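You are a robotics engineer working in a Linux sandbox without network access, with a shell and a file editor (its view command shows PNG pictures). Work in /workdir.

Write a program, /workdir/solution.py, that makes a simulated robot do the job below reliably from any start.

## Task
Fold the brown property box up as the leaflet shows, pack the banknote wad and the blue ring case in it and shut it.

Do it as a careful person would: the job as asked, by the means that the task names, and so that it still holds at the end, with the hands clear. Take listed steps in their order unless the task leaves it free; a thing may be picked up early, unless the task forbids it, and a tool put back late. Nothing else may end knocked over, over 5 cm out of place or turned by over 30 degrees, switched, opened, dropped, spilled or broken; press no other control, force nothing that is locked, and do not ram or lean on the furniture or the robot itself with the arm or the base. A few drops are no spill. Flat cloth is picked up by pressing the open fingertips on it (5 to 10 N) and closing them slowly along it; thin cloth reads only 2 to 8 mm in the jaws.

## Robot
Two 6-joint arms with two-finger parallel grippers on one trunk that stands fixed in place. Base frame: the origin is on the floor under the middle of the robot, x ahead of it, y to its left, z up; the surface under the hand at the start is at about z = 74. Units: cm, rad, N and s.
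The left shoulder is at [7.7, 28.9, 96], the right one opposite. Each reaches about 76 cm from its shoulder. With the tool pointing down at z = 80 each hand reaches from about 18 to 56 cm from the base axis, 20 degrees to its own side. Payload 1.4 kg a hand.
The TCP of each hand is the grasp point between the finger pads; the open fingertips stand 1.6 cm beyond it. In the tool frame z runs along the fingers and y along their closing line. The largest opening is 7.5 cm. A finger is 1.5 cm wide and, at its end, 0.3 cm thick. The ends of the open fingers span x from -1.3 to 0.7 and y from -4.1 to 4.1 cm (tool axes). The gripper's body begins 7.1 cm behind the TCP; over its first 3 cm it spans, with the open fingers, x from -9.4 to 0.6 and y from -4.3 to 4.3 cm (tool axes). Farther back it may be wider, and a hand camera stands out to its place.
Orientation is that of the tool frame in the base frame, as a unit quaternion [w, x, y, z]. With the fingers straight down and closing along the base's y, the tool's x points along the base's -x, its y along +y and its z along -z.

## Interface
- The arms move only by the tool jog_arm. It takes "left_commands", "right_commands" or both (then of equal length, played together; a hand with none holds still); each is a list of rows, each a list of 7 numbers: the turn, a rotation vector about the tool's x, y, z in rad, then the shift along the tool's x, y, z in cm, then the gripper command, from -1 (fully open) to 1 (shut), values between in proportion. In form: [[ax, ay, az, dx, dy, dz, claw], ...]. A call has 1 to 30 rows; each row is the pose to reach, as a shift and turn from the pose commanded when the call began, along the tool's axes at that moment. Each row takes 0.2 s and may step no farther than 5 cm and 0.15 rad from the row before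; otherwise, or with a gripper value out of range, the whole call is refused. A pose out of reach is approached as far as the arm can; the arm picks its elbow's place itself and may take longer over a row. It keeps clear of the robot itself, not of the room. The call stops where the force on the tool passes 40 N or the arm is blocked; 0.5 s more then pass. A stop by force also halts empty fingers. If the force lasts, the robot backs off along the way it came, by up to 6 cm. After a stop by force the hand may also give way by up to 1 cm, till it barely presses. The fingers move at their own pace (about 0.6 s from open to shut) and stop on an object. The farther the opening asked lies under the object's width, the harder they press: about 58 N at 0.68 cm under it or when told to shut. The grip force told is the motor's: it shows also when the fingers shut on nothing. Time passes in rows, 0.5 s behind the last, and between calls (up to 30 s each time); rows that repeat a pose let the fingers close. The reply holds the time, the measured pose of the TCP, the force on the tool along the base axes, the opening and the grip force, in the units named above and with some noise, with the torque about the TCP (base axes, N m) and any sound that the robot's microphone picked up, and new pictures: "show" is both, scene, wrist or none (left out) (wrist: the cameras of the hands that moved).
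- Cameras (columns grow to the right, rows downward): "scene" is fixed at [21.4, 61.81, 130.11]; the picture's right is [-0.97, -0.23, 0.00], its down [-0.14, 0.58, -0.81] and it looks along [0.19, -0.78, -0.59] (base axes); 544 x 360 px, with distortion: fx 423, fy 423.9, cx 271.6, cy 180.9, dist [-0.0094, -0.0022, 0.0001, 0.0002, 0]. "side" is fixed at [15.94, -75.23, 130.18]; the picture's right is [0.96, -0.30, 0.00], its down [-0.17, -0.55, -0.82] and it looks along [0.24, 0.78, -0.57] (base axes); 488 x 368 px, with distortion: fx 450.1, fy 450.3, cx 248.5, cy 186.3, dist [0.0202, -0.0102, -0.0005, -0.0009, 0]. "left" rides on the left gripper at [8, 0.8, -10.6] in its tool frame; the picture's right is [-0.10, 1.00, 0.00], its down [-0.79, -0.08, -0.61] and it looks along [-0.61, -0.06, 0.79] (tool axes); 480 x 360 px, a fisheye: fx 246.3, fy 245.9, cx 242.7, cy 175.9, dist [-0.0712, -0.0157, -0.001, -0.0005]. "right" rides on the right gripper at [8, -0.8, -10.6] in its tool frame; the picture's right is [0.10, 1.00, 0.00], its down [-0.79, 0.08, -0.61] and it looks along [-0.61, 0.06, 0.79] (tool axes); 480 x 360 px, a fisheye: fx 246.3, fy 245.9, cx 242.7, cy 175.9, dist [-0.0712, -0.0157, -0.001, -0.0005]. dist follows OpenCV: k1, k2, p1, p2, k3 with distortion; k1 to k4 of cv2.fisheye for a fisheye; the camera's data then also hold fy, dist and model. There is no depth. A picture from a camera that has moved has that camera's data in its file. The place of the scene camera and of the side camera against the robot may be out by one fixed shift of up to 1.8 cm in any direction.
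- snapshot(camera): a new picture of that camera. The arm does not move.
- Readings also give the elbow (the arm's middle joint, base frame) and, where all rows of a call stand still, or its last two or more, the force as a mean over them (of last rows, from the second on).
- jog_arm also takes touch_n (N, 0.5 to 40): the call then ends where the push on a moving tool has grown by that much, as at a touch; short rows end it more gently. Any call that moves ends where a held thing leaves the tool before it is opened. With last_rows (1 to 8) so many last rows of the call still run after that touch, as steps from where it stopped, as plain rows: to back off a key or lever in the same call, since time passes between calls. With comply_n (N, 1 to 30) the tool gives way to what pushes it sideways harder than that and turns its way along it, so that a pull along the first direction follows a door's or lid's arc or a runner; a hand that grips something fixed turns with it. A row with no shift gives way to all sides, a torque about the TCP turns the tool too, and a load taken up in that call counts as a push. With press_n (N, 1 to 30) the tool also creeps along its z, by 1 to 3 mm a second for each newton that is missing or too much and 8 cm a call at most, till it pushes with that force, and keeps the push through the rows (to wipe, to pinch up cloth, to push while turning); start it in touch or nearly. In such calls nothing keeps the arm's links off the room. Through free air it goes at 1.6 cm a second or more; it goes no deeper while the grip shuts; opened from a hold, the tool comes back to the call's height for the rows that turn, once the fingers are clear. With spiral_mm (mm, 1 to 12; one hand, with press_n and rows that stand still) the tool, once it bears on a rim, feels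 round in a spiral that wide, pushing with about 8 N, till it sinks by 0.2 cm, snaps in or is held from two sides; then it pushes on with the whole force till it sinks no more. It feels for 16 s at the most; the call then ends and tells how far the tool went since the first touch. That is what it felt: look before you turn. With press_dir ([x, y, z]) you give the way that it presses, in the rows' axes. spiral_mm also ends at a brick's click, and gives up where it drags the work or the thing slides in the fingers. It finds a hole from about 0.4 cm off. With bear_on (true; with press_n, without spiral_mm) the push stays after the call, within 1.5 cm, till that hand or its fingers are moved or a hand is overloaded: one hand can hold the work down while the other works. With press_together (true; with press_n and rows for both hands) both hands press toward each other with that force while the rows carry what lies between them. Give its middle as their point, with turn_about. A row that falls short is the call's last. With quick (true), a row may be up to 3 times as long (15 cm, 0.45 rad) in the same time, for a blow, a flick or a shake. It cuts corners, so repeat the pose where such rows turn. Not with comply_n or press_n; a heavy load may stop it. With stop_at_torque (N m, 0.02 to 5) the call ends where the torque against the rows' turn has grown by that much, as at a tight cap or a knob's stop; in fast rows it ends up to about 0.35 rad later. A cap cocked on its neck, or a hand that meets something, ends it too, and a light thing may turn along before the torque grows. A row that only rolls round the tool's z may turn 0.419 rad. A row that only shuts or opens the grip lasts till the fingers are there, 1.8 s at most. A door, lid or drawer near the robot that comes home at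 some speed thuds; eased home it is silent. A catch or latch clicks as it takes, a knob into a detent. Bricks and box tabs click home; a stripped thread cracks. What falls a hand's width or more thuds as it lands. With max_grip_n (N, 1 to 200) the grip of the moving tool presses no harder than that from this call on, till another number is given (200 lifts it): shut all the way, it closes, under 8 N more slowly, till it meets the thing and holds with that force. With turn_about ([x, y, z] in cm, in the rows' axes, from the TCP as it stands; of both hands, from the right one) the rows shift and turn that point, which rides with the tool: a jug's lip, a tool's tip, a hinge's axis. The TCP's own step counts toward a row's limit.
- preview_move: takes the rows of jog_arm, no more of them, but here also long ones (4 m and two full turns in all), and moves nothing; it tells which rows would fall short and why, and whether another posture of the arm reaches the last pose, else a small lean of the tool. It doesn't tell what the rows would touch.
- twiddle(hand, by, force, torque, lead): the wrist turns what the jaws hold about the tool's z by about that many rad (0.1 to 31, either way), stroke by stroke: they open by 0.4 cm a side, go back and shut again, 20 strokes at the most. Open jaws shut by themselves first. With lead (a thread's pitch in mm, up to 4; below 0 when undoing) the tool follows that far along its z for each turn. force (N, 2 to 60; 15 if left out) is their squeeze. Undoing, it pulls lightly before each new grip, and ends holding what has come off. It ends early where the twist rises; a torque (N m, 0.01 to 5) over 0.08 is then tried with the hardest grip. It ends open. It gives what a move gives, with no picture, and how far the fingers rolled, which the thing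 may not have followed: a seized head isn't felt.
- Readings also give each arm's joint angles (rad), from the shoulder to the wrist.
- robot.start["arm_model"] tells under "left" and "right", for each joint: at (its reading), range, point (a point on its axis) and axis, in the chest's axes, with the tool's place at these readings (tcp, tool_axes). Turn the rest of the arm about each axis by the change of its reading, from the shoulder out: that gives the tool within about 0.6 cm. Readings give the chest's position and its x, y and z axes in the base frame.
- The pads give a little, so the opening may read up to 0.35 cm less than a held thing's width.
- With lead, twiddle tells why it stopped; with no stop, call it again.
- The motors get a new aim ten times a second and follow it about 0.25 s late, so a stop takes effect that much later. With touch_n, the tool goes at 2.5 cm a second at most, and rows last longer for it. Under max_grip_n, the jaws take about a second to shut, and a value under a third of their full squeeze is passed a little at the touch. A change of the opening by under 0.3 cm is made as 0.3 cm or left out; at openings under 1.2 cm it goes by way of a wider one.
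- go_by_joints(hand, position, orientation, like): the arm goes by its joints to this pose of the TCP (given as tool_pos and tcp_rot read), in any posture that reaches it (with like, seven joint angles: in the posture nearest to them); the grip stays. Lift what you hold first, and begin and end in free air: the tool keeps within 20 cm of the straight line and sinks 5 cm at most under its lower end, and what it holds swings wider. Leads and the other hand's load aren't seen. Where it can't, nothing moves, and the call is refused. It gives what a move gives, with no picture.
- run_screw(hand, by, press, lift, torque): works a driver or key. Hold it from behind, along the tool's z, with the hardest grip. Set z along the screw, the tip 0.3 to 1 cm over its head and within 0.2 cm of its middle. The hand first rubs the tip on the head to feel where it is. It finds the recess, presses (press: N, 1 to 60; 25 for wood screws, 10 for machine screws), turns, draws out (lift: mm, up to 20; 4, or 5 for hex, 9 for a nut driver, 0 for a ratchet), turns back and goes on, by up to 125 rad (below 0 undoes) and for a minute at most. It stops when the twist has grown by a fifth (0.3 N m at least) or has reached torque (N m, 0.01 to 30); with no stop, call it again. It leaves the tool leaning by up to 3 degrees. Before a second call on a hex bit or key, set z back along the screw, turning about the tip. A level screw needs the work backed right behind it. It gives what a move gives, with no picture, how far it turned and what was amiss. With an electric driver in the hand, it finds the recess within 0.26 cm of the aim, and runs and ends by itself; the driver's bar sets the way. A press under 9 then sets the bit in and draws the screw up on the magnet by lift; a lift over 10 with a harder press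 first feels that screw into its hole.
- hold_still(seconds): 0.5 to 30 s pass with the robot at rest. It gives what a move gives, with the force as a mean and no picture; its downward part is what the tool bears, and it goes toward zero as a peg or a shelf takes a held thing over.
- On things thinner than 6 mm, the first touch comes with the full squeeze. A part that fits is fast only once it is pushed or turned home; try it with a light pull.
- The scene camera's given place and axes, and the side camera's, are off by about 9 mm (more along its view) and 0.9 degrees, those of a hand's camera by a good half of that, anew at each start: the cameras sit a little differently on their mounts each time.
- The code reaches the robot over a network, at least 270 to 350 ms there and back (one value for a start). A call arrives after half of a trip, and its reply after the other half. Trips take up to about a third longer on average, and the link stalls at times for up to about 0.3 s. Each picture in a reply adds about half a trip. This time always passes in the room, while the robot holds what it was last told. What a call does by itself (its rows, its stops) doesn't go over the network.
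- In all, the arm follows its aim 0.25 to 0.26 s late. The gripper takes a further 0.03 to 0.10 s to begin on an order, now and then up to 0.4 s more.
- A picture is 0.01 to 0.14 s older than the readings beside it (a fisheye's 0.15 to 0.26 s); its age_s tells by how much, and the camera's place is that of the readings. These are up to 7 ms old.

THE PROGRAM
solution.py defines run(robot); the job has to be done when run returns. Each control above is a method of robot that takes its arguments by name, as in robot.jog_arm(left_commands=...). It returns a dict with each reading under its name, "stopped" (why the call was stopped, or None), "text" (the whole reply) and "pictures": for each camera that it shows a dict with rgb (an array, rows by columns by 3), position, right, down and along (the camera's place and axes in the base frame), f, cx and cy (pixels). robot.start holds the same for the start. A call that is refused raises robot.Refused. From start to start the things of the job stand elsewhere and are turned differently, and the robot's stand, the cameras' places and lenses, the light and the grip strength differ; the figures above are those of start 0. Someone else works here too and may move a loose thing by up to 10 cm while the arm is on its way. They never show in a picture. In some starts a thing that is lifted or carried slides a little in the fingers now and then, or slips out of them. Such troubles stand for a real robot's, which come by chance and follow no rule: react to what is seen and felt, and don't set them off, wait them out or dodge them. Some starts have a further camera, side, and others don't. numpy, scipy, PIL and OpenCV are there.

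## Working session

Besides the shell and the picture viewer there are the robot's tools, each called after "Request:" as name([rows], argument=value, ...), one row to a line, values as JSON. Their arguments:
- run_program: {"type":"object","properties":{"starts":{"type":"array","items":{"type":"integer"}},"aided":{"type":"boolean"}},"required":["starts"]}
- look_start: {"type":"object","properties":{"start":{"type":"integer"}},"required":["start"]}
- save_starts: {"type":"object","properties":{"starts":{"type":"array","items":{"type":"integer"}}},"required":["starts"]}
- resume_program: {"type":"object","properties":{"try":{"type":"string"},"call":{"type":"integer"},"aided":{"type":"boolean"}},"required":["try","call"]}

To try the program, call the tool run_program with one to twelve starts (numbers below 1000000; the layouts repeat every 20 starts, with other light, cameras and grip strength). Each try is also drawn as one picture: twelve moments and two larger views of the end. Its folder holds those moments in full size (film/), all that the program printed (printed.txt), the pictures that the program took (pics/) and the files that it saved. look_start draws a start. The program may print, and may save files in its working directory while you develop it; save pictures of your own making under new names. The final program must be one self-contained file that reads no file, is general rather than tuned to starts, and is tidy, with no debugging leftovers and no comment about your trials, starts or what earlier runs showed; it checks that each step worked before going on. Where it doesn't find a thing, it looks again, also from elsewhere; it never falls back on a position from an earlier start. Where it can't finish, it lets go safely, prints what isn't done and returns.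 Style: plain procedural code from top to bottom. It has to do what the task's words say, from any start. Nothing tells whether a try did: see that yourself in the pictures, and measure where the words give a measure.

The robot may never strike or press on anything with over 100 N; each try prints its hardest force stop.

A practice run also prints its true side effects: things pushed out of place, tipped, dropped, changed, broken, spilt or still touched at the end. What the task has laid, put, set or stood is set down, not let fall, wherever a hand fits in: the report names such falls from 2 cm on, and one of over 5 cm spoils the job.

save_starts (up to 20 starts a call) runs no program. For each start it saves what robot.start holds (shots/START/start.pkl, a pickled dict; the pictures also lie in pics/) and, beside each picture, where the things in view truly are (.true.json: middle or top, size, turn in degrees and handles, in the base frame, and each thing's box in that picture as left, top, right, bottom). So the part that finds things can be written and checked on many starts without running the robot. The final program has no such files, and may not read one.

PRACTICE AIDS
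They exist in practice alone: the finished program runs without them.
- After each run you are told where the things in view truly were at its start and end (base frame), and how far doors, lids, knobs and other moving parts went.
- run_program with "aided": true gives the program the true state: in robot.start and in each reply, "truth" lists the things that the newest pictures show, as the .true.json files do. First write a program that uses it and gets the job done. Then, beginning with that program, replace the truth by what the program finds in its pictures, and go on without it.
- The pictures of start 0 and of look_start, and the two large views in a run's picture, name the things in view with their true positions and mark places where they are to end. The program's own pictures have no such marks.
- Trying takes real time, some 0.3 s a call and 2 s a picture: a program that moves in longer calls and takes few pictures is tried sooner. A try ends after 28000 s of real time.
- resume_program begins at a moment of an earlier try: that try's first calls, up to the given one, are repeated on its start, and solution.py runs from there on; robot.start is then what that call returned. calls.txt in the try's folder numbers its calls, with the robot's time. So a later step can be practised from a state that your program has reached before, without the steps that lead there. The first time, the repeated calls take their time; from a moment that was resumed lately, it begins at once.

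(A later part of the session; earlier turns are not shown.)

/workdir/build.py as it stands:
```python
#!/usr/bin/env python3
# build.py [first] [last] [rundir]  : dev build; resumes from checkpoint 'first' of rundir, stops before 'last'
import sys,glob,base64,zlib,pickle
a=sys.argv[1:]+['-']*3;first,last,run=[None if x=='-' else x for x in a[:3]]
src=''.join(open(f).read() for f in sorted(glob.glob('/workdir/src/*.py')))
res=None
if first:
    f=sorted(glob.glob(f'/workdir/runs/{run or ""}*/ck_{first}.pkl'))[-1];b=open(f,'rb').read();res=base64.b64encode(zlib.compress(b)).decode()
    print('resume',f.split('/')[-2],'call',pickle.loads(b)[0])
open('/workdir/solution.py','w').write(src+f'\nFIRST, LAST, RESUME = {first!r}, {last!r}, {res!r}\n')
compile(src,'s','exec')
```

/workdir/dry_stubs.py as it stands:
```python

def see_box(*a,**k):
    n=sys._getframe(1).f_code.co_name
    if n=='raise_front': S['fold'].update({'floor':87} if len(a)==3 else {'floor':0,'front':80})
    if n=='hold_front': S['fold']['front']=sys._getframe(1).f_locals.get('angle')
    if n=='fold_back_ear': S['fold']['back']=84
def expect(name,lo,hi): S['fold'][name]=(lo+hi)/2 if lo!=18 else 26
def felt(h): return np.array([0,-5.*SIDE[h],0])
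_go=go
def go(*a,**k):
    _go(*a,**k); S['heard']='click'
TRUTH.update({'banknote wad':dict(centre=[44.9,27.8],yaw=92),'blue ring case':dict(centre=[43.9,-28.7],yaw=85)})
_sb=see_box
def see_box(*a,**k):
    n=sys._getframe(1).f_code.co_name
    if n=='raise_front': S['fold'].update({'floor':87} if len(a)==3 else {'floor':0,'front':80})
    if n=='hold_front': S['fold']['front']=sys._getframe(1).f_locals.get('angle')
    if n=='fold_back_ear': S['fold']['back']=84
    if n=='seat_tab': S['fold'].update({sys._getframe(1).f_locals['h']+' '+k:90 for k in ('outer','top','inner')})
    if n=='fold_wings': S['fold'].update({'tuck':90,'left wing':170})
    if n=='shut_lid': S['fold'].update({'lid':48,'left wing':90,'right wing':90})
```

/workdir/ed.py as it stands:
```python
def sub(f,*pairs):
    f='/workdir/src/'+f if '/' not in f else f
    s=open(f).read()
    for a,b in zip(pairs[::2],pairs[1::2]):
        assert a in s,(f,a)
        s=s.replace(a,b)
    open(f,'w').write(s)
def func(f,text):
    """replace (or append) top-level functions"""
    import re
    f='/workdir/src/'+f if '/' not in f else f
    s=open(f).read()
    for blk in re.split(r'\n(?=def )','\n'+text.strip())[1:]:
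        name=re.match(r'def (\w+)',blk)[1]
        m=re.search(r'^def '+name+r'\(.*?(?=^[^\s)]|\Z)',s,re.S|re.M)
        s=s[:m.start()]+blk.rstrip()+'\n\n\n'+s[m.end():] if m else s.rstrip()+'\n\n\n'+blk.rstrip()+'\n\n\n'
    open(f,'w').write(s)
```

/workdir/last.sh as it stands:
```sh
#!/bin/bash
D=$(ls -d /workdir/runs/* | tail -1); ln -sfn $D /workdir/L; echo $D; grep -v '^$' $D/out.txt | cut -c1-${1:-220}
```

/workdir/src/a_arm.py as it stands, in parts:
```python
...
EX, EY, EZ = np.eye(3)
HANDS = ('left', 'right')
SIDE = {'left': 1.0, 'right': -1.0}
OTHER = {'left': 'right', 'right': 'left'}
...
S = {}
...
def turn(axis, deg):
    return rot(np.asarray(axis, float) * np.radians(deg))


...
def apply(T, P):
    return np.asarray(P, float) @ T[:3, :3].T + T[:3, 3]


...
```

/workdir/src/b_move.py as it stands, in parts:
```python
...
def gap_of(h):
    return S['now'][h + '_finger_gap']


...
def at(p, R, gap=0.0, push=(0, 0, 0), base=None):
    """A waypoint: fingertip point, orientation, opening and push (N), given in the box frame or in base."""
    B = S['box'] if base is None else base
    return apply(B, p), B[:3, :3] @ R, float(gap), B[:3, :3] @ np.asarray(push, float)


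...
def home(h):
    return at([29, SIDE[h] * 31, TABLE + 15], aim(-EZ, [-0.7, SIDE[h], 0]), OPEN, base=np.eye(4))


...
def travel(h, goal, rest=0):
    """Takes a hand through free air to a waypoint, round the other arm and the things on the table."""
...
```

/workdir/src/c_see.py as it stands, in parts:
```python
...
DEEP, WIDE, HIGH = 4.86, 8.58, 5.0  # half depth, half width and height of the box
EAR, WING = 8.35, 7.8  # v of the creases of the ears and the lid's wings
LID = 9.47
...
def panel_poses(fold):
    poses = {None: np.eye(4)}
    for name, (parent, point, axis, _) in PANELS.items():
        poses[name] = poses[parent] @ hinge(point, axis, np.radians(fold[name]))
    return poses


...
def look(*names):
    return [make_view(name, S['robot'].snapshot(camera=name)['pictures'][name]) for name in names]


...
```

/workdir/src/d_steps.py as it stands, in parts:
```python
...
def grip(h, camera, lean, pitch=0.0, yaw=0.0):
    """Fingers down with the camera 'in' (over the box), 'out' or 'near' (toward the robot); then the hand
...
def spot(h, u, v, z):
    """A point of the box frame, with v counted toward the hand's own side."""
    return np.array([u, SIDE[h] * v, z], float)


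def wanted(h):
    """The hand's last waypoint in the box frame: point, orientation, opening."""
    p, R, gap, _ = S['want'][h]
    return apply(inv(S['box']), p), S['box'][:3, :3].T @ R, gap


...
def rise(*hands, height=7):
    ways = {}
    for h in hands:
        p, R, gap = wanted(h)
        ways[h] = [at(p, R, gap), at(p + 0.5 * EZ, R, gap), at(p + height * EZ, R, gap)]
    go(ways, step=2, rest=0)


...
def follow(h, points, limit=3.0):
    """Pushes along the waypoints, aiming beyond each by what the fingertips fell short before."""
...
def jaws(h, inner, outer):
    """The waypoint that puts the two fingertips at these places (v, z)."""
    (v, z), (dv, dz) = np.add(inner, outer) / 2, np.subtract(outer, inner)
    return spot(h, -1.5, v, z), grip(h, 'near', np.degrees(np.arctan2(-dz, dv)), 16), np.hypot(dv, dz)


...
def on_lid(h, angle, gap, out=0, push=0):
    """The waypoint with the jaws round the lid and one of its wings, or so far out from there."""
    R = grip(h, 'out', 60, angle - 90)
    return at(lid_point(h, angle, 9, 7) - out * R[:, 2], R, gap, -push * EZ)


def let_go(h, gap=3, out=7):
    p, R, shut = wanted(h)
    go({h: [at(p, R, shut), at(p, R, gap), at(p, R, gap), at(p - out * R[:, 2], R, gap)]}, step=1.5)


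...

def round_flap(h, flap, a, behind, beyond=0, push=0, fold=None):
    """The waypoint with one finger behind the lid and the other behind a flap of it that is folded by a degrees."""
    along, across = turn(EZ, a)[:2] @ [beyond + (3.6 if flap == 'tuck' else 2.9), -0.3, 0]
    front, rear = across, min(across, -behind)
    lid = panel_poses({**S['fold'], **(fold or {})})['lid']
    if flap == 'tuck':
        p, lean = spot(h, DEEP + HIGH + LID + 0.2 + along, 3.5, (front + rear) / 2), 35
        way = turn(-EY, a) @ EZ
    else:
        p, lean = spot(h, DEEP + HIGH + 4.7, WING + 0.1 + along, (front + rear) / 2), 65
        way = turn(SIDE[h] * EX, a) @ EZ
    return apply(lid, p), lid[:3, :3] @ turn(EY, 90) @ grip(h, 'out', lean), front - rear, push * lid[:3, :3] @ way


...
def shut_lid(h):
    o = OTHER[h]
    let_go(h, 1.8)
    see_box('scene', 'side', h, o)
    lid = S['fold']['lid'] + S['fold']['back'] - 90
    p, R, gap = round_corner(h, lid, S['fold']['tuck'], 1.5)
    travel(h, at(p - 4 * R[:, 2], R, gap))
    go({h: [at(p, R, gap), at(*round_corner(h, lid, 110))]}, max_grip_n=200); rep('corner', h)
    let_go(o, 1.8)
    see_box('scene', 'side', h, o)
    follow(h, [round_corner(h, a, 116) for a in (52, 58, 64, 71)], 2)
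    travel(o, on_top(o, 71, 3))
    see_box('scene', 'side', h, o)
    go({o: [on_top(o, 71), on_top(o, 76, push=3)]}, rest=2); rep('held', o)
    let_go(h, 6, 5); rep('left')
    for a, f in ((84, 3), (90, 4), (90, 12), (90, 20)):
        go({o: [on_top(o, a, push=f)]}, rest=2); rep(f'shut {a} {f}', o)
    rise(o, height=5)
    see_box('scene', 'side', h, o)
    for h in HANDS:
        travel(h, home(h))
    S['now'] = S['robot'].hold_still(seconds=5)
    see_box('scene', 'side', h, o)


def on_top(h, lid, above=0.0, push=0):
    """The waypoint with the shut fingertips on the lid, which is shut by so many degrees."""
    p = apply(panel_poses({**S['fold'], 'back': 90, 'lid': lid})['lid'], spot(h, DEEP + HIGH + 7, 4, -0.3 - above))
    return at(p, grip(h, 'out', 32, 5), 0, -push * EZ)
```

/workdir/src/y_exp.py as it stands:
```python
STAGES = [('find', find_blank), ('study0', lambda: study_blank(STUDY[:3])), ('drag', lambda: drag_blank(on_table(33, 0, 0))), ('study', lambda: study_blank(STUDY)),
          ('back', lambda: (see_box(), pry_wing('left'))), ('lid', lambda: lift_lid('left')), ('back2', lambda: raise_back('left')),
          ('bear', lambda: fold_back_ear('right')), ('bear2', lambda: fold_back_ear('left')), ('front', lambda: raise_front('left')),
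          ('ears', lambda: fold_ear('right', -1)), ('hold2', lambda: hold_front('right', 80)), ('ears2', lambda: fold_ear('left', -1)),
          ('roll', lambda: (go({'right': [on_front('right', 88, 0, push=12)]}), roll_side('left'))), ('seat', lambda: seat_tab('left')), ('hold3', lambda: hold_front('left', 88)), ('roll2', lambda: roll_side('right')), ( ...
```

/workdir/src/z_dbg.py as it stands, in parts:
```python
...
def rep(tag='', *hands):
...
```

View /workdir/m.png

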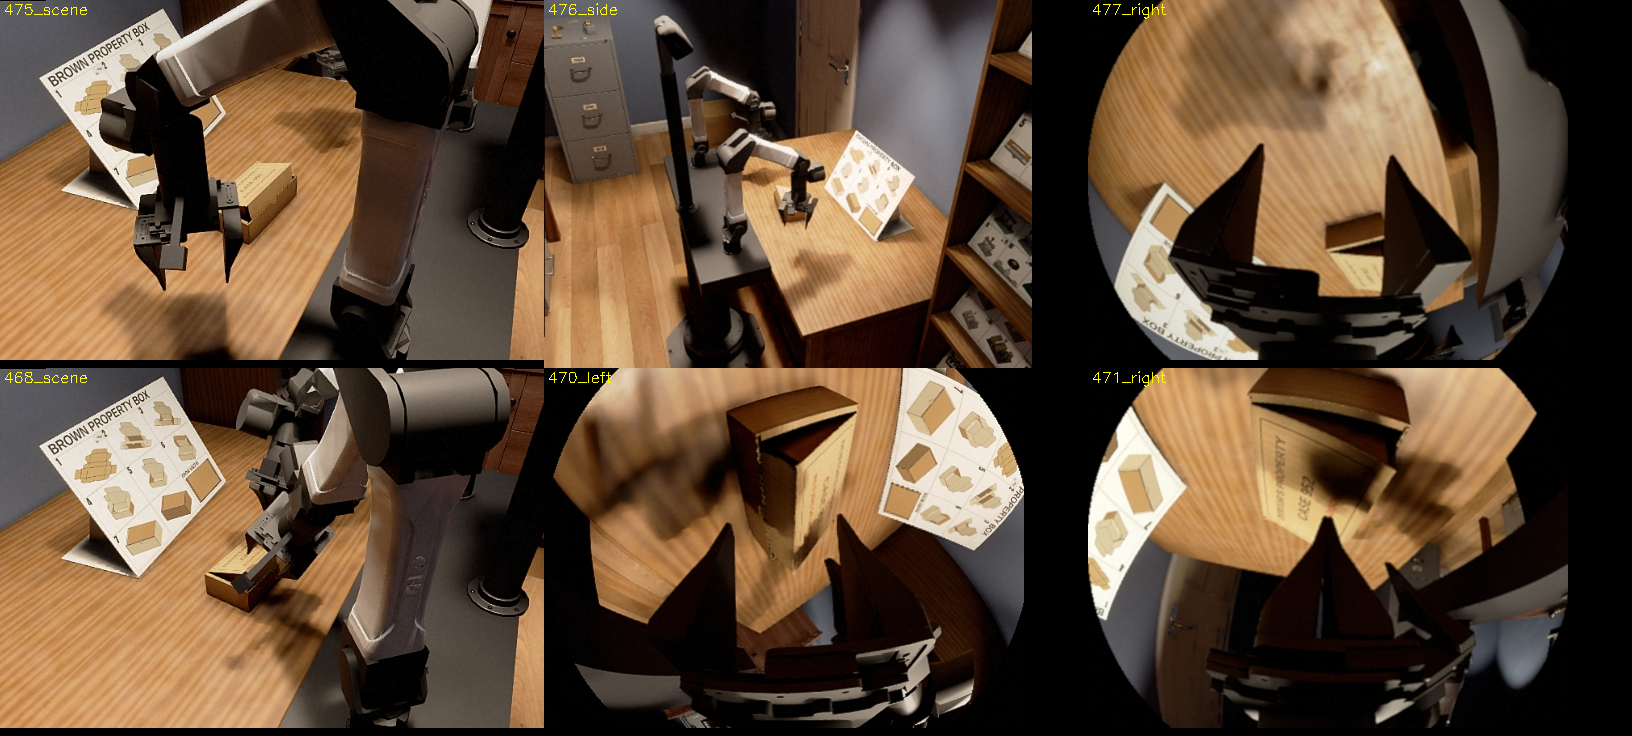

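```bash
cd /workdir && cat > /tmp/e.py <<'E'
from ed import *
func('d_steps.py','''
def fold_flap(h, flap, upto):
    """Folds a flap of the lid toward it, between the jaws."""
    first, stiff = S['fold'][flap] - 25, 4.5 if flap == 'tuck' else 2
    travel(h, at(*round_flap(h, flap, first / 2, 0, 3.5)))
    go({h: [at(*round_flap(h, flap, a, 1)) for a in (first, 5)]})
    follow(h, [round_flap(h, flap, a, np.interp(a, [100, 140], [1, 0.1]), push=stiff * np.interp(a, [45, 110], [1, 0.5]))
               for a in (30, 45, 60, 75, 90, 112, 135, 155) if a <= upto], 4)


def clamp_flap(h, flap):
    """Folds a flap flat against the lid and keeps both in the jaws."""
    fold_flap(h, flap, 155)
    go({h: [at(*round_flap(h, flap, 178, 0)[:2])]}, rest=5, max_grip_n=20); rep('clamped', h)


def fold_tuck(h):
    o = OTHER[h]
    now = S['fold']['back']
    travel(o, on_lid(o, now, 5, 8))
    go({o: [on_lid(o, now, 5), on_lid(o, now, 0)]}, rest=3); rep('pinched', o)
    go({o: [on_lid(o, now, 0, push=10)]})
    see_box('scene', 'side', h, o)
    fold_flap(h, 'tuck', 112)
    go({h: [at(*round_flap(h, 'tuck', a, 1)) for a in (100, 85, 60, 30)] + [at(*round_flap(h, 'tuck', 20, 1, 2))]})
    see_box('scene', 'side', h, o)


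def round_corner(h, lid, tuck, off=0.0):
    """The waypoint with one finger on the lid and the other on the tuck flap, or so far off each."""
    poses = panel_poses({**S['fold'], 'back': 90, 'lid': lid, 'tuck': tuck})
    far = apply(poses['lid'], spot(h, DEEP + HIGH + 7, 3.5, -0.2 - off))
    near = apply(poses['tuck'], spot(h, DEEP + HIGH + LID + 2, 3.5, -off))
    du, _, dz = far - near
    return (far + near) / 2, grip(h, 'out', 32, np.degrees(np.arctan2(dz, du))), np.hypot(du, dz)
''')
sub('d_steps.py',"go({h: [at(p, R, gap), at(*round_corner(h, lid, 110))]}, max_grip_n=200); rep('corner', h)",
"go({h: [at(p, R, gap)] + [at(*round_corner(h, lid, a)) for a in (65, 85, 110)]}, max_grip_n=200); rep('corner', h)",
"spot(h, DEEP + HIGH + 7, 4, -0.3 - above))\n    return at(p, grip(h, 'out', 32, 5)","spot(h, DEEP + HIGH + 7, 4, -0.3 - above))\n    return at(p, grip(h, 'out', 38, 5)")
E
python3 /tmp/e.py 2>&1 || (cp /tmp/e.py ./_e.py && python3 _e.py); sed -i "s/'tuck':90,'left wing':170/'tuck':55,'left wing':170/" dry_stubs.py; ./build.py tuck end 054 && ./dry.py
```

```text
resume 054_start13 call 320
('r', 'fold_tuck:1184') room*10,arm,slab,table,hand,box [ 4.58 32.86 21.36  5.68 25.61  0.  ]
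('r', 'fold_tuck:1185') room*10,arm,slab,table,hand,box [ 5.   32.86 19.69  5.68 26.65  0.  ]
('l', 'follow:919<fold_flap:1249') room*10,arm,slab,table,hand,box [ 4.17 12.56 19.85  5.08  9.39  0.15]
('l', 'clamp_flap:1177<fold_wings:1194') room*10,arm,slab,table,hand,box [ 4.72 14.54 20.77  5.09 11.19  0.  ]
('l', 'fold_wings:1195') room*10,arm,slab,table,hand,box [ 4.72 14.54 18.4   5.09 11.19  0.  ]
('r', 'let_go:1112<fold_wings:1196') room*10,arm,slab,table,hand,box [ 4.58 14.54 20.38  5.68 10.62  0.  ]
('r', 'follow:919<fold_flap:1249') room*10,arm,slab,table,hand,box [ 3.78 13.05 20.81  5.08  9.52  0.1 ]
('r', 'clamp_flap:1177<fold_wings:1198') room*10,arm,slab,table,hand,box [ 4.29 12.69 21.73  5.09  9.15  0.  ]
('l', 'fold_wings:1200') room*10,arm,slab,table,hand,box [ 1.74 12.68  3.87  4.47  9.14  0.  ]
('r', 'fold_wings:1200') room*10,arm,slab,table,hand,box [ 3.3  12.68  5.04  4.47  9.15  0.  ]
('r', 'let_go:1112<shut_lid:1221') room*10,arm,slab,table,hand,box [ 2.46 10.43  5.75  4.47  7.07  0.  ]
('l', 'follow:919<shut_lid:1223') room*10,arm,slab,table,hand,box [ 4.59 15.64  7.39  5.73 10.96  0.  ]
('r', 'shut_lid:1226') room*10,arm,slab,table,hand,box [ 9.07  3.27 13.09  6.74  1.04  0.  ]
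('l', 'let_go:1112<shut_lid:1227') room*10,arm,slab,table,hand,box [3.85 3.37 7.62 4.84 0.97 0.  ]
('r', 'shut_lid:1229') room*10,arm,slab,table,hand,box [8.73 8.3  8.71 5.06 4.43 0.  ]
('r', 'rise:810<shut_lid:1230') room*10,arm,slab,table,hand,box [8.73 6.73 9.6  5.06 3.86 0.  ]
call:1312 < shut_lid:1234 < <lambda>:1257 AttributeError("type object 'R' has no attribute 'hold_still'")
 dry done
```

Request:
resume_program(try="054_start13", call=320, aided=true)

```text
start 13: the program ran to its end; ended at 780 s after 98 calls; force stops 0; side effects: none; picture: runs/057_start13/film.png
truly, at the start (base frame, cm): brown property box middle [31.1, -2.1, 74.1], turned -105.0 degrees; banknote wad middle [44.8, 27.8, 74.9], turned 92.0 degrees; brown property box inside top [31.5, -2.2, 74.2], turned -105.0 degrees; blue ring case middle [43.9, -28.7, 75.2], turned 85.0 degrees; brown property box right back ear middle [35.4, -14.0, 74.1], turned to 0.0 degrees (shut 90.0, open 0.0); brown property box right lid wing middle [42.9, -15.1, 74.1], turned to 0.0 degrees (shut 90.0, open 0.0); brown property box right inner wall middle [26.9, -18.0, 74.1], turned to -0.0 degrees (shut 90.0, open 0.0); brown property box right wall top middle [27.6, -15.5, 74.1], turned to -0.0 degrees (shut 90.0, open 0.0); brown property box right outer wall middle [28.3, -12.8, 74.1], turned to -0.0 degrees (shut 90.0, open 0.0); brown property box left front ear middle [26.8, 9.8, 74.1], turned to -0.0 degrees (shut 90.0, open 0.0); brown property box left outer wall middle [33.9, 8.7, 74.1], turned to -0.0 degrees (shut 90.0, open 0.0); brown property box left wall top middle [34.6, 11.3, 74.1], turned to -0.0 degrees (shut 90.0, open 0.0); brown property box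 back wall middle [38.2, -3.9, 74.1], turned to -0.0 degrees (shut 90.0, open 0.0); brown property box lid middle [45.2, -5.8, 74.1], turned to -0.0 degrees (shut 90.0, open 0.0); brown property box front wall middle [24.0, -0.2, 74.1], turned to 0.0 degrees (shut 90.0, open 0.0); brown property box left inner wall middle [35.3, 13.9, 74.1], turned to -0.0 degrees (shut 90.0, open 0.0)
truly, at the end (base frame, cm): brown property box middle [37.8, -0.8, 74.1], turned -110.0 degrees; banknote wad middle [39.0, 2.1, 75.1], turned 70.0 degrees; brown property box inside top [38.2, -1.0, 74.2], turned -110.0 degrees; blue ring case middle [36.9, -4.0, 75.4], turned 72.0 degrees; brown property box right wall top middle [35.0, -8.7, 79.1], turned to 81.7 degrees (shut 90.0, open 0.0); brown property box right lid wing middle [35.1, -7.6, 80.5], turned to 103.3 degrees (shut 90.0, open 0.0); brown property box right outer wall middle [34.9, -8.9, 76.6], turned to 89.5 degrees (shut 90.0, open 0.0); brown property box right inner wall middle [35.1, -8.4, 76.7], turned to 97.4 degrees (shut 90.0, open 0.0); brown property box left wall top middle [40.6, 7.0, 79.1], turned to 82.2 degrees (shut 90.0, open 0.0); brown property box left lid wing middle [40.0, 6.1, 80.5], turned to 103.3 degrees (shut 90.0, open 0.0); brown property box left outer wall middle [40.7, 7.3, 76.6], turned to 89.5 degrees (shut 90.0, open 0.0); brown property box tuck flap middle [33.0, 0.9, 84.1], turned to 46.1 degrees (shut 90.0, open 0.0); brown property box lid middle [38.6, -1.1, 81.8], turned to 53.7 degrees (shut 90.0, open 0.0); brown property box back wall middle [42.3, -2.5, 76.6], turned to 91.1 degrees (shut 90.0, open 0.0); brown property box front wall middle [33.3, 0.8, 76.6], turned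 to 90.7 degrees (shut 90.0, open 0.0)
truly, parts that move: brown property box right back ear turns from 90 (shut) to 0 (open) degrees: 0 at the start, 0 to 0 on the way, 0 at the end; brown property box right lid wing turns from 90 (shut) to 0 (open) degrees: 0 at the start, -1 to 172 on the way, 103.3 at the end; brown property box right inner wall turns from 90 (shut) to 0 (open) degrees: -0 at the start, -0 to 97.4 on the way, 97.4 at the end; brown property box right wall top turns from 90 (shut) to 0 (open) degrees: -0 at the start, -0 to 81.7 on the way, 81.7 at the end; brown property box right outer wall turns from 90 (shut) to 0 (open) degrees: -0 at the start, -0 to 89.5 on the way, 89.5 at the end; brown property box left front ear turns from 90 (shut) to 0 (open) degrees: -0 at the start, -0 to -0 on the way, -0 at the end; brown property box left outer wall turns from 90 (shut) to 0 (open) degrees: -0 at the start, -0 to 89.5 on the way, 89.5 at the end; brown property box left wall top turns from 90 (shut) to 0 (open) degrees: -0 at the start, -0 to 82.2 on the way, 82.2 at the end
```

```bash
cd /workdir && ./last.sh 200
```

```text
/workdir/runs/057_start13
[320] == before tuck
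[322] pinched box [37.0, 0.7, 74.1] y0 t0 back=89.4 front=89.3 LI=96.9 LO=89.5 LT=82.2 lid=-0.9 RI=97.4 RO=89.5 RT=81.7 | r tip [ 4.89 -7.23  8.78] err [-0.08 -0.23 -0.22] gap 0.13
[330] f [ 5.07  3.5  18.01] err [-0.84 -0.16 -0.14] g2.57/0.0 F[-3.   0.7 -0.8] box [36.4, 0.4, 74.1] y4 t0 RW=4.4 tuck=30.6
[331] f [ 4.66  3.5  17.51] err [-0.52 -0.03 -0.19] g3.35/0.1 F[-2.2  1.  -1.5] box [36.3, 0.3, 74.1] y4 t0 tuck=39.3
[332] f [ 4.32  3.5  16.83] err [ 0.15  0.23 -0.23] g3.95/0.0 F[-1.2  0.1 -2.8] box [36.3, 0.3, 74.1] y5 t0 tuck=47
[333] f [ 4.08  3.5  15.99] err [1.06 0.21 0.24] g4.42/0.1 F[-1.  -0.9 -3.9] RW=5.4
[334] f [ 4.08  3.5  15.99] err [1.01 0.2  0.26] g4.42/0.0 F[-1.9 -1.3 -4.2] 
[335] f [ 4.08  3.5  15.99] err [0.83 0.13 0.14] g4.42/0.1 F[-2.3 -1.9 -4.5] tuck=53.3
[336] f [ 3.96  3.5  15.08] err [0.67 0.11 0.53] g4.71/0.0 F[-1.4 -2.8 -5.7] box [36.2, 0.3, 74.1] y5 t0 tuck=73.1
[337] f [ 3.96  3.5  15.08] err [ 0.21 -0.01 -0.06] g4.71/0.0 F[-1.9 -2.  -4. ] tuck=93.1
[338] f [ 3.86  3.5  13.71] err [-0.21 -0.17  0.27] g4.16/0.0 F[-0.5 -2.1 -4. ] box [36.3, 0.3, 74.1] y5 t0 tuck=114
[343] see box [36.5, 0.5, 74.1] y3 t0 RW=2.9 tuck=59.3
[343] after tuck 
[343] == before wings
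[346] f [ 4.96 10.56  9.77] err [-0.21 -0.21  0.13] g2.18/0.0 F[-1.6 -0.2  0.2] LW=34.8
[347] f [ 4.63 10.16  9.78] err [-0.08 -0.04 -0.02] g2.78/0.1 F[-1.  -0.9  0.2] box [36.5, 0.4, 74.1] y3 t0 LW=44
[348] f [4.37 9.61 9.78] err [-0.02  0.02  0.05] g3.38/0.0 F[-1.  -1.  -0.6] box [36.4, 0.4, 74.1] y3 t0 LW=57.3 RW=3.7
[349] f [4.19 8.94 9.79] err [0.3  0.01 0.1 ] g3.67/0.1 F[ 0.1 -2.3 -1.2] box [36.5, 0.4, 74.1] y3 t0 LW=68.6
[350] f [4.1  8.2  9.79] err [ 0.11  0.11 -0.21] g3.98/0.0 F[-0.4 -1.3 -0.4] box [36.5, 0.5, 74.1] y3 t0 LW=84.5
[351] f [4.02 7.09 9.79] err [ 0.12  0.09 -0.1 ] g3.67/0.2 F[-0.  -1.  -0.2] LW=108
[352] f [4.03 6.06 9.79] err [-0.05  0.08 -0.08] g2.52/0.3 F[ 0.5 -0.8  0.4] box [36.6, 0.5, 74.1] y3 t0 LW=130 RW=2.7
[353] f [4.35 5.4  9.79] err [ 0.14  0.08 -0.04] g1.61/0.3 F[ 0.2 -0.5  0.5] box [36.6, 0.6, 74.1] y2 t0 LW=152
[354] clamped box [36.5, 0.5, 74.2] y3 t1 LW=172 lid=0.4 tuck=43.5 | l tip [4.94 5.31 9.63] err [ 0.09  0.3  -0.15] gap 0.47
[360] see box [36.6, 0.4, 74.1] y3 t0 LBE=89.4 lid=-0.7 RW=1.1
[363] f [  4.98 -10.56   9.77] err [-0.05 -0.12 -0.04] g2.21/0.1 F[-0.9  1.8 -0.4] RW=31.9
[364] f [  4.66 -10.16   9.78] err [-0.19 -0.04 -0.02] g2.81/0.1 F[-0.2  2.7 -0.8] RW=48.1
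[365] f [ 4.4  -9.61  9.79] err [0.1  0.02 0.06] g3.38/0.2 F[-0.3  2.3 -0.7] RW=60.8
[366] f [ 4.22 -8.94  9.79] err [0.17 0.07 0.11] g3.69/0.0 F[-0.1  2.  -0.5] RW=74.6
[367] f [ 4.13 -8.2   9.79] err [ 0.09 -0.03 -0.14] g3.98/0.1 F[-0.   2.  -0.7] RW=87.4
[368] f [ 4.04 -7.09  9.79] err [ 0.14 -0.19  0.01] g3.69/0.1 F[ 1.3  2.8 -0.9] RW=107
[369] f [ 4.05 -6.06  9.79] err [ 0.   -0.04  0.09] g2.5/0.3 F[ 1.1  2.1 -0.4] box [36.6, 0.3, 74.1] y3 t0 RW=132
[370] f [ 4.38 -5.4   9.79] err [ 0.2  -0.12  0.12] g1.61/0.3 F[ 1.3  2.4 -0.6] box [36.6, 0.4, 74.1] y3 t0 RW=157
[371] clamped box [36.6, 0.3, 74.1] y3 t0 back=90.4 lid=-2.2 RW=172 tuck=32.2 | r tip [ 4.92 -5.41  9.81] err [ 0.04 -0.4   0.03] gap 0.47
[372] lid 10 lid=8.8 RFE=89.4 tuck=35.1 | l tip [3.88 5.26 9.69] err [-0.04  0.25  0.01] gap 0.44 | r tip [ 3.91 -5.35  9.72] err [-0.01 -0.34  0.04] gap 0.47
[373] lid 25 lid=23 | l tip [2.75 5.27 9.21] err [-0.01  0.25 -0.07] gap 0.44 | r tip [ 2.83 -5.39  9.33] err [ 0.07 -0.38  0.05] gap 0.47
[374] lid 38 lid=36.8 | l tip [1.8  5.25 8.59] err [-0.07  0.24 -0.12] gap 0.44 | r tip [ 1.86 -5.39  8.66] err [-0.01 -0.38 -0.04] gap 0.47
[375] lid 46 lid=45.4 | l tip [1.28 5.29 8.01] err [-0.11  0.27 -0.23] gap 0.44 | r tip [ 1.41 -5.36  8.18] err [ 0.02 -0.35 -0.07] gap 0.47
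[379] after wings 
[379] == before shut
[386] corner | l tip [-1.78  3.73 11.3 ] err [-0.36  0.23  1.31] gap 2.89
[391] see box [37.6, 0.0, 74.1] y-2 t0 LW=103 lid=44.5 RW=103 tuck=67.2
[392] f [-1.79  3.5   9.28] err [ 0.06 -0.13  0.46] g2.6/0.2 F[ 1.3 -1.3 -3. ] box [38.6, -0.5, 74.1] y-8 t0 lid=55.2 tuck=76
[393] f [-2.19  3.5   8.56] err [ 0.01 -0.07  0.08] g2.6/0.2 F[ 2.1 -1.8 -3.2] box [38.7, -0.5, 74.1] y-8 t0 lid=63.2 tuck=74.8
[394] f [-2.52  3.5   7.81] err [-0.04 -0.03 -0.23] g2.6/0.5 F[ 0.4 -0.1 -0.4] lid=69.8
[395] f [-2.8   3.5   6.89] err [-0.02 -0.09 -0.07] g2.57/0.0 F[-0.2  0.3  0.8] lid=74.6 tuck=73.3
[400] see box [38.8, -0.5, 74.1] y-8 t0 
[401] held | r tip [-2.18 -4.72  6.47] err [-0.33 -0.72 -0.66] gap 0.0
[402] left
[403] shut 84 3 | r tip [-2.29 -4.75  5.74] err [-0.22 -0.75 -0.44] gap 0.0
[404] shut 90 4 | r tip [-2.25 -4.7   5.63] err [-0.11 -0.7   0.18] gap 0.0
[405] shut 90 12 | r tip [-2.08 -4.68  5.67] err [ 0.06 -0.68  0.22] gap 0.0
[406] shut 90 20 | r tip [-2.29 -4.9   5.23] err [-0.15 -0.9  -0.22] gap 0.0
[411] see box [39.1, -0.7, 74.1] y-12 t0 front=90.7 lid=53.7 tuck=46
[418] see box [37.8, -0.8, 74.1] y-20 t0 
[418] after shut 
[418] == before end
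[418] cpu 2.66
```

```bash
cd /workdir && cat > _e.py <<'E'
from ed import *
import re
s=open('src/d_steps.py').read()
i=s.index('def round_flap')
s=s[:i]+'''def round_wing(h, a, beyond=0, push=0, fold=None):
    """The waypoint with one finger behind the lid and the other behind its wing, which is folded by a degrees."""
    along, front = turn(EZ, a)[:2] @ [beyond + 2.9, -0.3, 0]
    rear = min(front, -np.interp(a, [100, 140], [1, 0.1]))
    lid = panel_poses({**S['fold'], **(fold or {})})['lid']
    p = spot(h, DEEP + HIGH + 4.7, WING + 0.1 + along, (front + rear) / 2)
    return apply(lid, p), lid[:3, :3] @ turn(EY, 90) @ grip(h, 'out', 65), front - rear, push * lid[:3, :3] @ turn(SIDE[h] * EX, a) @ EZ


def clamp_wing(h):
    """Folds a wing flat against the lid and keeps both in the jaws."""
    first = S['fold'][h + ' wing'] - 25
    travel(h, at(*round_wing(h, first / 2, 3.5)))
    go({h: [at(*round_wing(h, a)) for a in (first, 5)]})
    follow(h, [round_wing(h, a, push=np.interp(a, [45, 110], [2, 1])) for a in (30, 60, 90, 112, 135, 155)], 4)
    go({h: [at(*round_wing(h, 178)[:2])]}, rest=5, max_grip_n=20); rep('clamped', h)


def fold_wings(h):
    o = OTHER[h]
    now = S['fold']['back']
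    travel(o, on_lid(o, now, 5, 8))
    go({o: [on_lid(o, now, 5), on_lid(o, now, 0)]}, rest=3); rep('pinched', o)
    go({o: [on_lid(o, now, 0, push=10)]})
    see_box('scene', 'side', h, o)
    clamp_wing(h)
    go({h: [at(*wanted(h), -10 * EZ)]})
    let_go(o)
    see_box('scene', 'side', h, o)
    clamp_wing(o)
    go({k: [at(*round_wing(k, 178, fold={'back': 90, 'lid': lid})[:2], 0, -3 * EZ) for lid in (10, 25, 38, 45)] for k in HANDS}, max_grip_n=200); rep('lid', *HANDS)
    let_go(h, 1.8)
    see_box('scene', 'side', h, o)


def round_corner(h, lid, tuck, push=0.0):
    """The waypoint with one finger on the tuck flap and the other over the lid, or on it once the flap is folded."""
    poses = panel_poses({**S['fold'], 'back': 90, 'lid': lid, 'tuck': tuck})
    far = apply(poses['lid'], spot(h, DEEP + HIGH + 6.3, 2.5, -0.1))
    near = apply(poses['tuck'], spot(h, DEEP + HIGH + LID + 3.2, 2.5, -0.1))
    du, _, dz = far - near
    dz = max(dz, 0.25 * du)
    return (near + [du / 2, 0, dz / 2], grip(h, 'out', 25, np.degrees(np.arctan2(dz, du))), np.hypot(du, dz),
            push * poses['tuck'][:3, 2])


def fold_tuck(h):
    lid = S['fold']['lid'] + S['fold']['back'] - 90
    p, R, gap, _ = round_corner(h, lid, 0)
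    travel(h, at(p + 3 * EZ, R, gap))
    go({h: [at(p + 0.5 * EZ, R, gap)]})
    follow(h, [round_corner(h, lid + more, a, push) for a, more, push in
               ((15, 3, 5), (35, 3, 4.5), (55, 2, 4), (75, 1, 3), (95, 0, 2), (116, 0, 0))], 3)
    look('scene', 'side', *HANDS)


def shut_lid(h):
    o = OTHER[h]
    let_go(o, 1.8)
    see_box('scene', 'side', h, o)
    follow(h, [round_corner(h, a, 116) for a in (52, 58, 64, 71)], 2)
    see_box('scene', 'side', h, o)
    let_go(h, gap_of(h) + 2, 5); rep('left')
    see_box('scene', 'side', h, o)
    travel(h, on_top(h, 65, 2))
    for a, f in ((70, 0), (80, 3), (90, 4), (90, 12), (90, 20)):
        go({h: [on_top(h, a, push=f)]}, rest=2); rep(f'shut {a} {f}', h)
    rise(h, height=5)
    see_box('scene', 'side', h, o)
    for h in HANDS:
        travel(h, home(h))
    S['now'] = S['robot'].hold_still(seconds=20)
    see_box('scene', 'side', h, o)


def on_top(h, lid, above=0.0, push=0):
    """The waypoint with the shut fingertips on the lid, which is shut by so many degrees."""
    p = apply(panel_poses({**S['fold'], 'back': 90, 'lid': lid})['lid'], spot(h, DEEP + HIGH + 7, 0, -0.3 - above))
    return at(p, grip(h, 'out', 20, 5), 0, -push * EZ)
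'''
open('src/d_steps.py','w').write(s)
sub('y_exp.py',"('tuck', lambda: fold_tuck('left')), ('wings', lambda: fold_wings('left'))","('tuck', lambda: fold_wings('left')), ('tuck2', lambda: fold_tuck('left'))")
E
python3 _e.py; cat >> dry_stubs.py <<'E'
    if n=='fold_wings': S['fold'].update({'tuck':0,'lid':45 if S['want']['left'][2]==1.8 else 0})
    if n=='shut_lid': S['fold'].update({'tuck':105,'lid':68 if S['want']['left'][2]>4.5 else 45})
E
./build.py tuck end 054 && ./dry.py
```

```text
resume 054_start13 call 320
('r', 'fold_wings:1182') room*10,arm,slab,table,hand,box [ 4.58 32.86 21.36  5.68 25.61  0.  ]
('r', 'fold_wings:1183') room*10,arm,slab,table,hand,box [ 5.   32.86 19.69  5.68 26.65  0.  ]
('l', 'clamp_wing:1173<fold_wings:1185') room*10,arm,slab,table,hand,box [ 4.18 15.28 18.64  5.12 11.84  0.17]
('l', 'follow:919<clamp_wing:1174') room*10,arm,slab,table,hand,box [ 4.2  14.96 19.64  5.13 11.56  0.18]
('l', 'clamp_wing:1175<fold_wings:1185') room*10,arm,slab,table,hand,box [ 4.78 14.54 20.62  5.13 11.19  0.  ]
('l', 'fold_wings:1186') room*10,arm,slab,table,hand,box [ 4.78 14.54 18.18  5.13 11.19  0.  ]
('r', 'let_go:1112<fold_wings:1187') room*10,arm,slab,table,hand,box [ 4.58 14.54 20.38  5.68 10.62  0.  ]
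('r', 'follow:919<clamp_wing:1174') room*10,arm,slab,table,hand,box [ 3.81 13.05 20.59  5.13  9.52  0.1 ]
('r', 'clamp_wing:1175<fold_wings:1189') room*10,arm,slab,table,hand,box [ 4.35 12.69 21.57  5.13  9.15  0.  ]
('l', 'fold_wings:1190') room*10,arm,slab,table,hand,box [ 2.12 12.7   4.27  4.52  9.14  0.  ]
('r', 'fold_wings:1190') room*10,arm,slab,table,hand,box [ 3.65 12.68  5.44  4.52  9.15  0.  ]
('l', 'follow:919<fold_tuck:1211') room*10,arm,slab,table,hand,box [ 9.27  8.08 11.65  8.58  5.53  0.  ]
('r', 'let_go:1112<shut_lid:1218') room*10,arm,slab,table,hand,box [2.6  7.93 6.15 4.52 5.51 0.  ]
('l', 'follow:919<shut_lid:1220') room*10,arm,slab,table,hand,box [ 5.11 12.94  5.92  4.57  9.71  0.  ]
('l', 'let_go:1112<shut_lid:1222') room*10,arm,slab,table,hand,box [ 4.27 13.21  5.76  3.94  9.7   0.  ]
call:1298 < shut_lid:1231 < <lambda>:1243 AttributeError("type object 'R' has no attribute 'hold_still'")
 dry done
```

```bash
cd /workdir && sed -i 's/let_go(h, gap_of(h) + 2, 5)/let_go(h, gap_of(h) + 0.9, 5)/' src/d_steps.py && ./build.py tuck end 054
```

```text
resume 054_start13 call 320
```

Request:
resume_program(try="054_start13", call=320, aided=true)

```text
start 13: the program ran to its end; ended at 741 s after 74 calls; force stops 1, the hardest at 40 N; side effects: none; picture: runs/058_start13/film.png
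truly, at the start (base frame, cm): brown property box middle [31.1, -2.1, 74.1], turned -105.0 degrees; banknote wad middle [44.8, 27.8, 74.9], turned 92.0 degrees; brown property box inside top [31.5, -2.2, 74.2], turned -105.0 degrees; blue ring case middle [43.9, -28.7, 75.2], turned 85.0 degrees; brown property box right back ear middle [35.4, -14.0, 74.1], turned to 0.0 degrees (shut 90.0, open 0.0); brown property box right lid wing middle [42.9, -15.1, 74.1], turned to 0.0 degrees (shut 90.0, open 0.0); brown property box right inner wall middle [26.9, -18.0, 74.1], turned to -0.0 degrees (shut 90.0, open 0.0); brown property box right wall top middle [27.6, -15.5, 74.1], turned to -0.0 degrees (shut 90.0, open 0.0); brown property box right outer wall middle [28.3, -12.8, 74.1], turned to -0.0 degrees (shut 90.0, open 0.0); brown property box left front ear middle [26.8, 9.8, 74.1], turned to -0.0 degrees (shut 90.0, open 0.0); brown property box left outer wall middle [33.9, 8.7, 74.1], turned to -0.0 degrees (shut 90.0, open 0.0); brown property box left wall top middle [34.6, 11.3, 74.1], turned to -0.0 degrees (shut 90.0, open 0.0); brown property box back wall middle [38.2, -3.9, 74.1], turned to -0.0 degrees (shut 90.0, open 0.0); brown property box lid middle [45.2, -5.8, 74.1], turned to -0.0 degrees (shut 90.0, open 0.0); brown property box front wall middle [24.0, -0.2, 74.1], turned to 0.0 degrees (shut 90.0, open 0.0); brown property box left inner wall middle [35.3, 13.9, 74.1], turned to -0.0 degrees (shut 90.0, open 0.0)
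truly, at the end (base frame, cm): brown property box middle [45.9, -5.7, 74.1], turned -117.0 degrees; banknote wad middle [46.9, -2.9, 75.1], turned 63.0 degrees; brown property box inside top [46.3, -5.9, 74.2], turned -117.0 degrees; blue ring case middle [44.0, -8.7, 75.4], turned 64.0 degrees; brown property box right lid wing middle [42.7, -12.3, 81.3], turned to 103.3 degrees (shut 90.0, open 0.0); brown property box right wall top middle [42.1, -13.1, 79.1], turned to 81.8 degrees (shut 90.0, open 0.0); brown property box front wall middle [41.6, -3.5, 76.6], turned to 89.5 degrees (shut 90.0, open 0.0); brown property box right outer wall middle [42.0, -13.3, 76.6], turned to 89.5 degrees (shut 90.0, open 0.0); brown property box right inner wall middle [42.2, -12.9, 76.7], turned to 97.3 degrees (shut 90.0, open 0.0); brown property box tuck flap middle [42.4, -3.9, 85.7], turned to 50.5 degrees (shut 90.0, open 0.0); brown property box left front ear middle [47.3, 3.0, 76.4], turned to 89.4 degrees (shut 90.0, open 0.0); brown property box lid middle [47.3, -6.4, 82.5], turned to 44.0 degrees (shut 90.0, open 0.0); brown property box left outer wall middle [49.9, 2.0, 76.6], turned to 89.5 degrees (shut 90.0, open 0.0); brown property box left wall top middle [49.8, 1.8, 79.1], turned to 82.3 degrees (shut 90.0, open 0.0); brown property box left lid wing middle [49.4, 0.8, 81.4], turned to 103.3 degrees (shut 90.0, open 0.0); brown property box back wall middle [50.2, -7.9, 76.6], turned to 90.3 degrees (shut 90.0, open 0.0)
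truly, parts that move: brown property box right back ear turns from 90 (shut) to 0 (open) degrees: 0 at the start, 0 to 0 on the way, 0 at the end; brown property box right lid wing turns from 90 (shut) to 0 (open) degrees: 0 at the start, -1 to 172 on the way, 103.3 at the end; brown property box right inner wall turns from 90 (shut) to 0 (open) degrees: -0 at the start, -0 to 97.4 on the way, 97.3 at the end; brown property box right wall top turns from 90 (shut) to 0 (open) degrees: -0 at the start, -0 to 81.8 on the way, 81.8 at the end; brown property box right outer wall turns from 90 (shut) to 0 (open) degrees: -0 at the start, -0 to 89.5 on the way, 89.5 at the end; brown property box left front ear turns from 90 (shut) to 0 (open) degrees: -0 at the start, -0 to 89.4 on the way, 89.4 at the end; brown property box left outer wall turns from 90 (shut) to 0 (open) degrees: -0 at the start, -0 to 89.5 on the way, 89.5 at the end; brown property box left wall top turns from 90 (shut) to 0 (open) degrees: -0 at the start, -0 to 82.3 on the way, 82.3 at the end
```

```bash
cd /workdir && ./last.sh 200 | tail -42
```

```text
[331] f [4.42 9.61 9.79] err [ 0.14 -0.01 -0.04] g3.38/0.0 F[-0.3 -1.9 -0.2] box [36.6, 0.5, 74.1] y3 t0 LW=44.5 RW=3.2
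[332] f [4.15 8.2  9.8 ] err [ 0.66  0.25 -0.04] g3.98/0.1 F[-1.  -2.  -0.4] box [36.6, 0.4, 74.1] y3 t0 LW=71.6
[333] f [4.07 7.09 9.8 ] err [-0.26 -0.04 -0.11] g3.51/0.1 F[ 0.3 -1.2  0.5] box [36.8, 0.6, 74.1] y1 t0 LW=110 RW=1.9
[334] f [4.08 6.06 9.8 ] err [-0.04 -0.   -0.02] g2.42/0.3 F[ 0.2 -0.8  0.4] box [36.9, 0.6, 74.1] y0 t0 LW=135 RW=1
[335] f [4.4  5.4  9.79] err [ 0.02  0.05 -0.  ] g1.64/0.5 F[ 0.4 -0.8  0.2] box [36.9, 0.7, 74.1] y0 t0 LW=155
[336] clamped LW=172 | l tip [4.81 5.22 9.65] err [-0.14  0.21 -0.12] gap 0.47
[342] see box [36.9, 0.6, 74.1] y0 t0 
[345] f [  5.02 -10.56   9.77] err [-0.11 -0.09 -0.  ] g2.18/0.0 F[-1.1  1.8 -0.4] RW=32.5
[346] f [ 4.44 -9.61  9.79] err [-0.17  0.04 -0.07] g3.41/0.1 F[ 0.2  2.4 -0.6] RW=61.6
[347] f [ 4.17 -8.2   9.8 ] err [ 0.34 -0.12  0.1 ] g4.0/0.1 F[ 0.1  2.6 -1.1] RW=85.2
[348] f [ 4.08 -7.09  9.8 ] err [ 0.13 -0.07  0.01] g3.69/0.0 F[ 0.8  2.3 -0.7] RW=109
[349] f [ 4.09 -6.06  9.8 ] err [ 0.03 -0.11 -0.1 ] g2.52/0.3 F[ 0.7  2.3 -1.2] RW=132
[350] f [ 4.42 -5.4   9.79] err [ 0.14 -0.1  -0.04] g1.66/0.0 F[ 0.7  1.6 -0.1] RW=155
[351] clamped lid=-1.8 RW=172 | r tip [ 4.9  -5.31  9.65] err [-0.06 -0.3  -0.13] gap 0.47
[352] lid box [37.0, 0.6, 74.1] y0 t0 back=91.5 lid=43.8 | l tip [1.33 5.12 8.08] err [-0.16  0.11 -0.26] gap 0.44 | r tip [ 1.49 -5.33  8.16] err [ 0.01 -0.31 -0.18] gap 0.44
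[357] see box [37.2, 0.7, 74.2] y-1 t1 LW=103
[357] after tuck 
[357] == before tuck2
[360] f [-2.2   2.5  13.74] err [-0.54  0.13 -0.48] g5.3/0.1 F[-1.4 -0.3 -4.6]
[361] f [-2.39  2.5  12.75] err [-0.2   0.29  0.29] g5.8/0.0 F[ 1.4 -1.6 -7.3]
[362] f [-2.31  2.5  11.81] err [-0.23  0.47  0.63] g5.8/0.1 F[  4.8  -3.9 -10.9]
[363] f [-2.31  2.5  11.81] err [-0.14  0.58 -0.32] g5.8/0.1 F[ 4.2 -3.9 -9.8]
[364] f [-2.05  2.5  10.88] err [-0.01  0.72 -0.13] g5.41/0.0 F[ 4.7 -4.6 -8.4]
[365] f [-1.63  2.5  10.06] err [ 0.09  0.67 -0.06] g4.73/0.2 F[ 4.6 -5.4 -7.3]
[366] f [-1.14  2.5   9.3 ] err [0.02 0.29 0.44] g3.77/2.3 F[ 4.3 -6.6 -8.8]
[370] after tuck2 box [38.0, 0.6, 74.1] y-6 t0 back=89.7 lid=47.6 tuck=91
[370] == before shut
[375] see box [39.9, -1.2, 74.1] y-14 t0 back=91.2 lid=49.6 RW=103 tuck=75.8
[376] f [-1.72  2.5   8.45] err [ 0.18 -0.28  0.42] g3.72/0.0 F[ 0.7 -0.2 -1.4] box [41.8, -2.0, 74.1] y-22 t0 lid=58 tuck=71.1
[377] f [-2.03  2.5   7.75] err [ 0.03 -0.09  0.01] g3.72/0.1 F[ 0.9 -0.2 -1.2] box [41.9, -2.0, 74.1] y-22 t0 lid=66 tuck=66.1
[378] f [-2.28  2.5   7.01] err [ 0.07 -0.   -0.01] g3.72/0.1 F[ 0.7 -0.2 -0.7] lid=70.4
[379] f [-2.46  2.5   6.13] err [-0.07  0.01 -0.15] g3.72/0.0 F[-1.5  0.8  1.7] lid=75.7
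[383] see LFE=89.4
[384] left
[388] see lid=46.3 tuck=51.3
[390] shut 70 0 box [45.9, -5.7, 74.1] y-27 t0 back=90.3 lid=37.2 | l tip [-1.5   0.03  7.72] err [ 0.09  0.03 -0.1 ] gap 0.0
[391] shut 80 3  | l tip [-2.72  0.39  5.84] err [-0.75  0.39 -0.82] gap 0.0
[392] shut 90 4 lid=38.5 | l tip [-3.36  0.55  4.27] err [-1.22  0.55 -1.18] gap 0.0
[393] shut 90 12 lid=55 | l tip [-5.99  1.56  1.59] err [-3.85  1.56 -3.86] gap 0.0
[394] >> ['stopped in row 3 (left hand): the force on the tool passed its limit at 40 N (the readings are from after the stop); the commanded pose is now the measured one']
play:318 < go:342 < shut_lid:1226 < <lambda>:1243 Failed('a move was cut short')
[394] cpu 1.89
```

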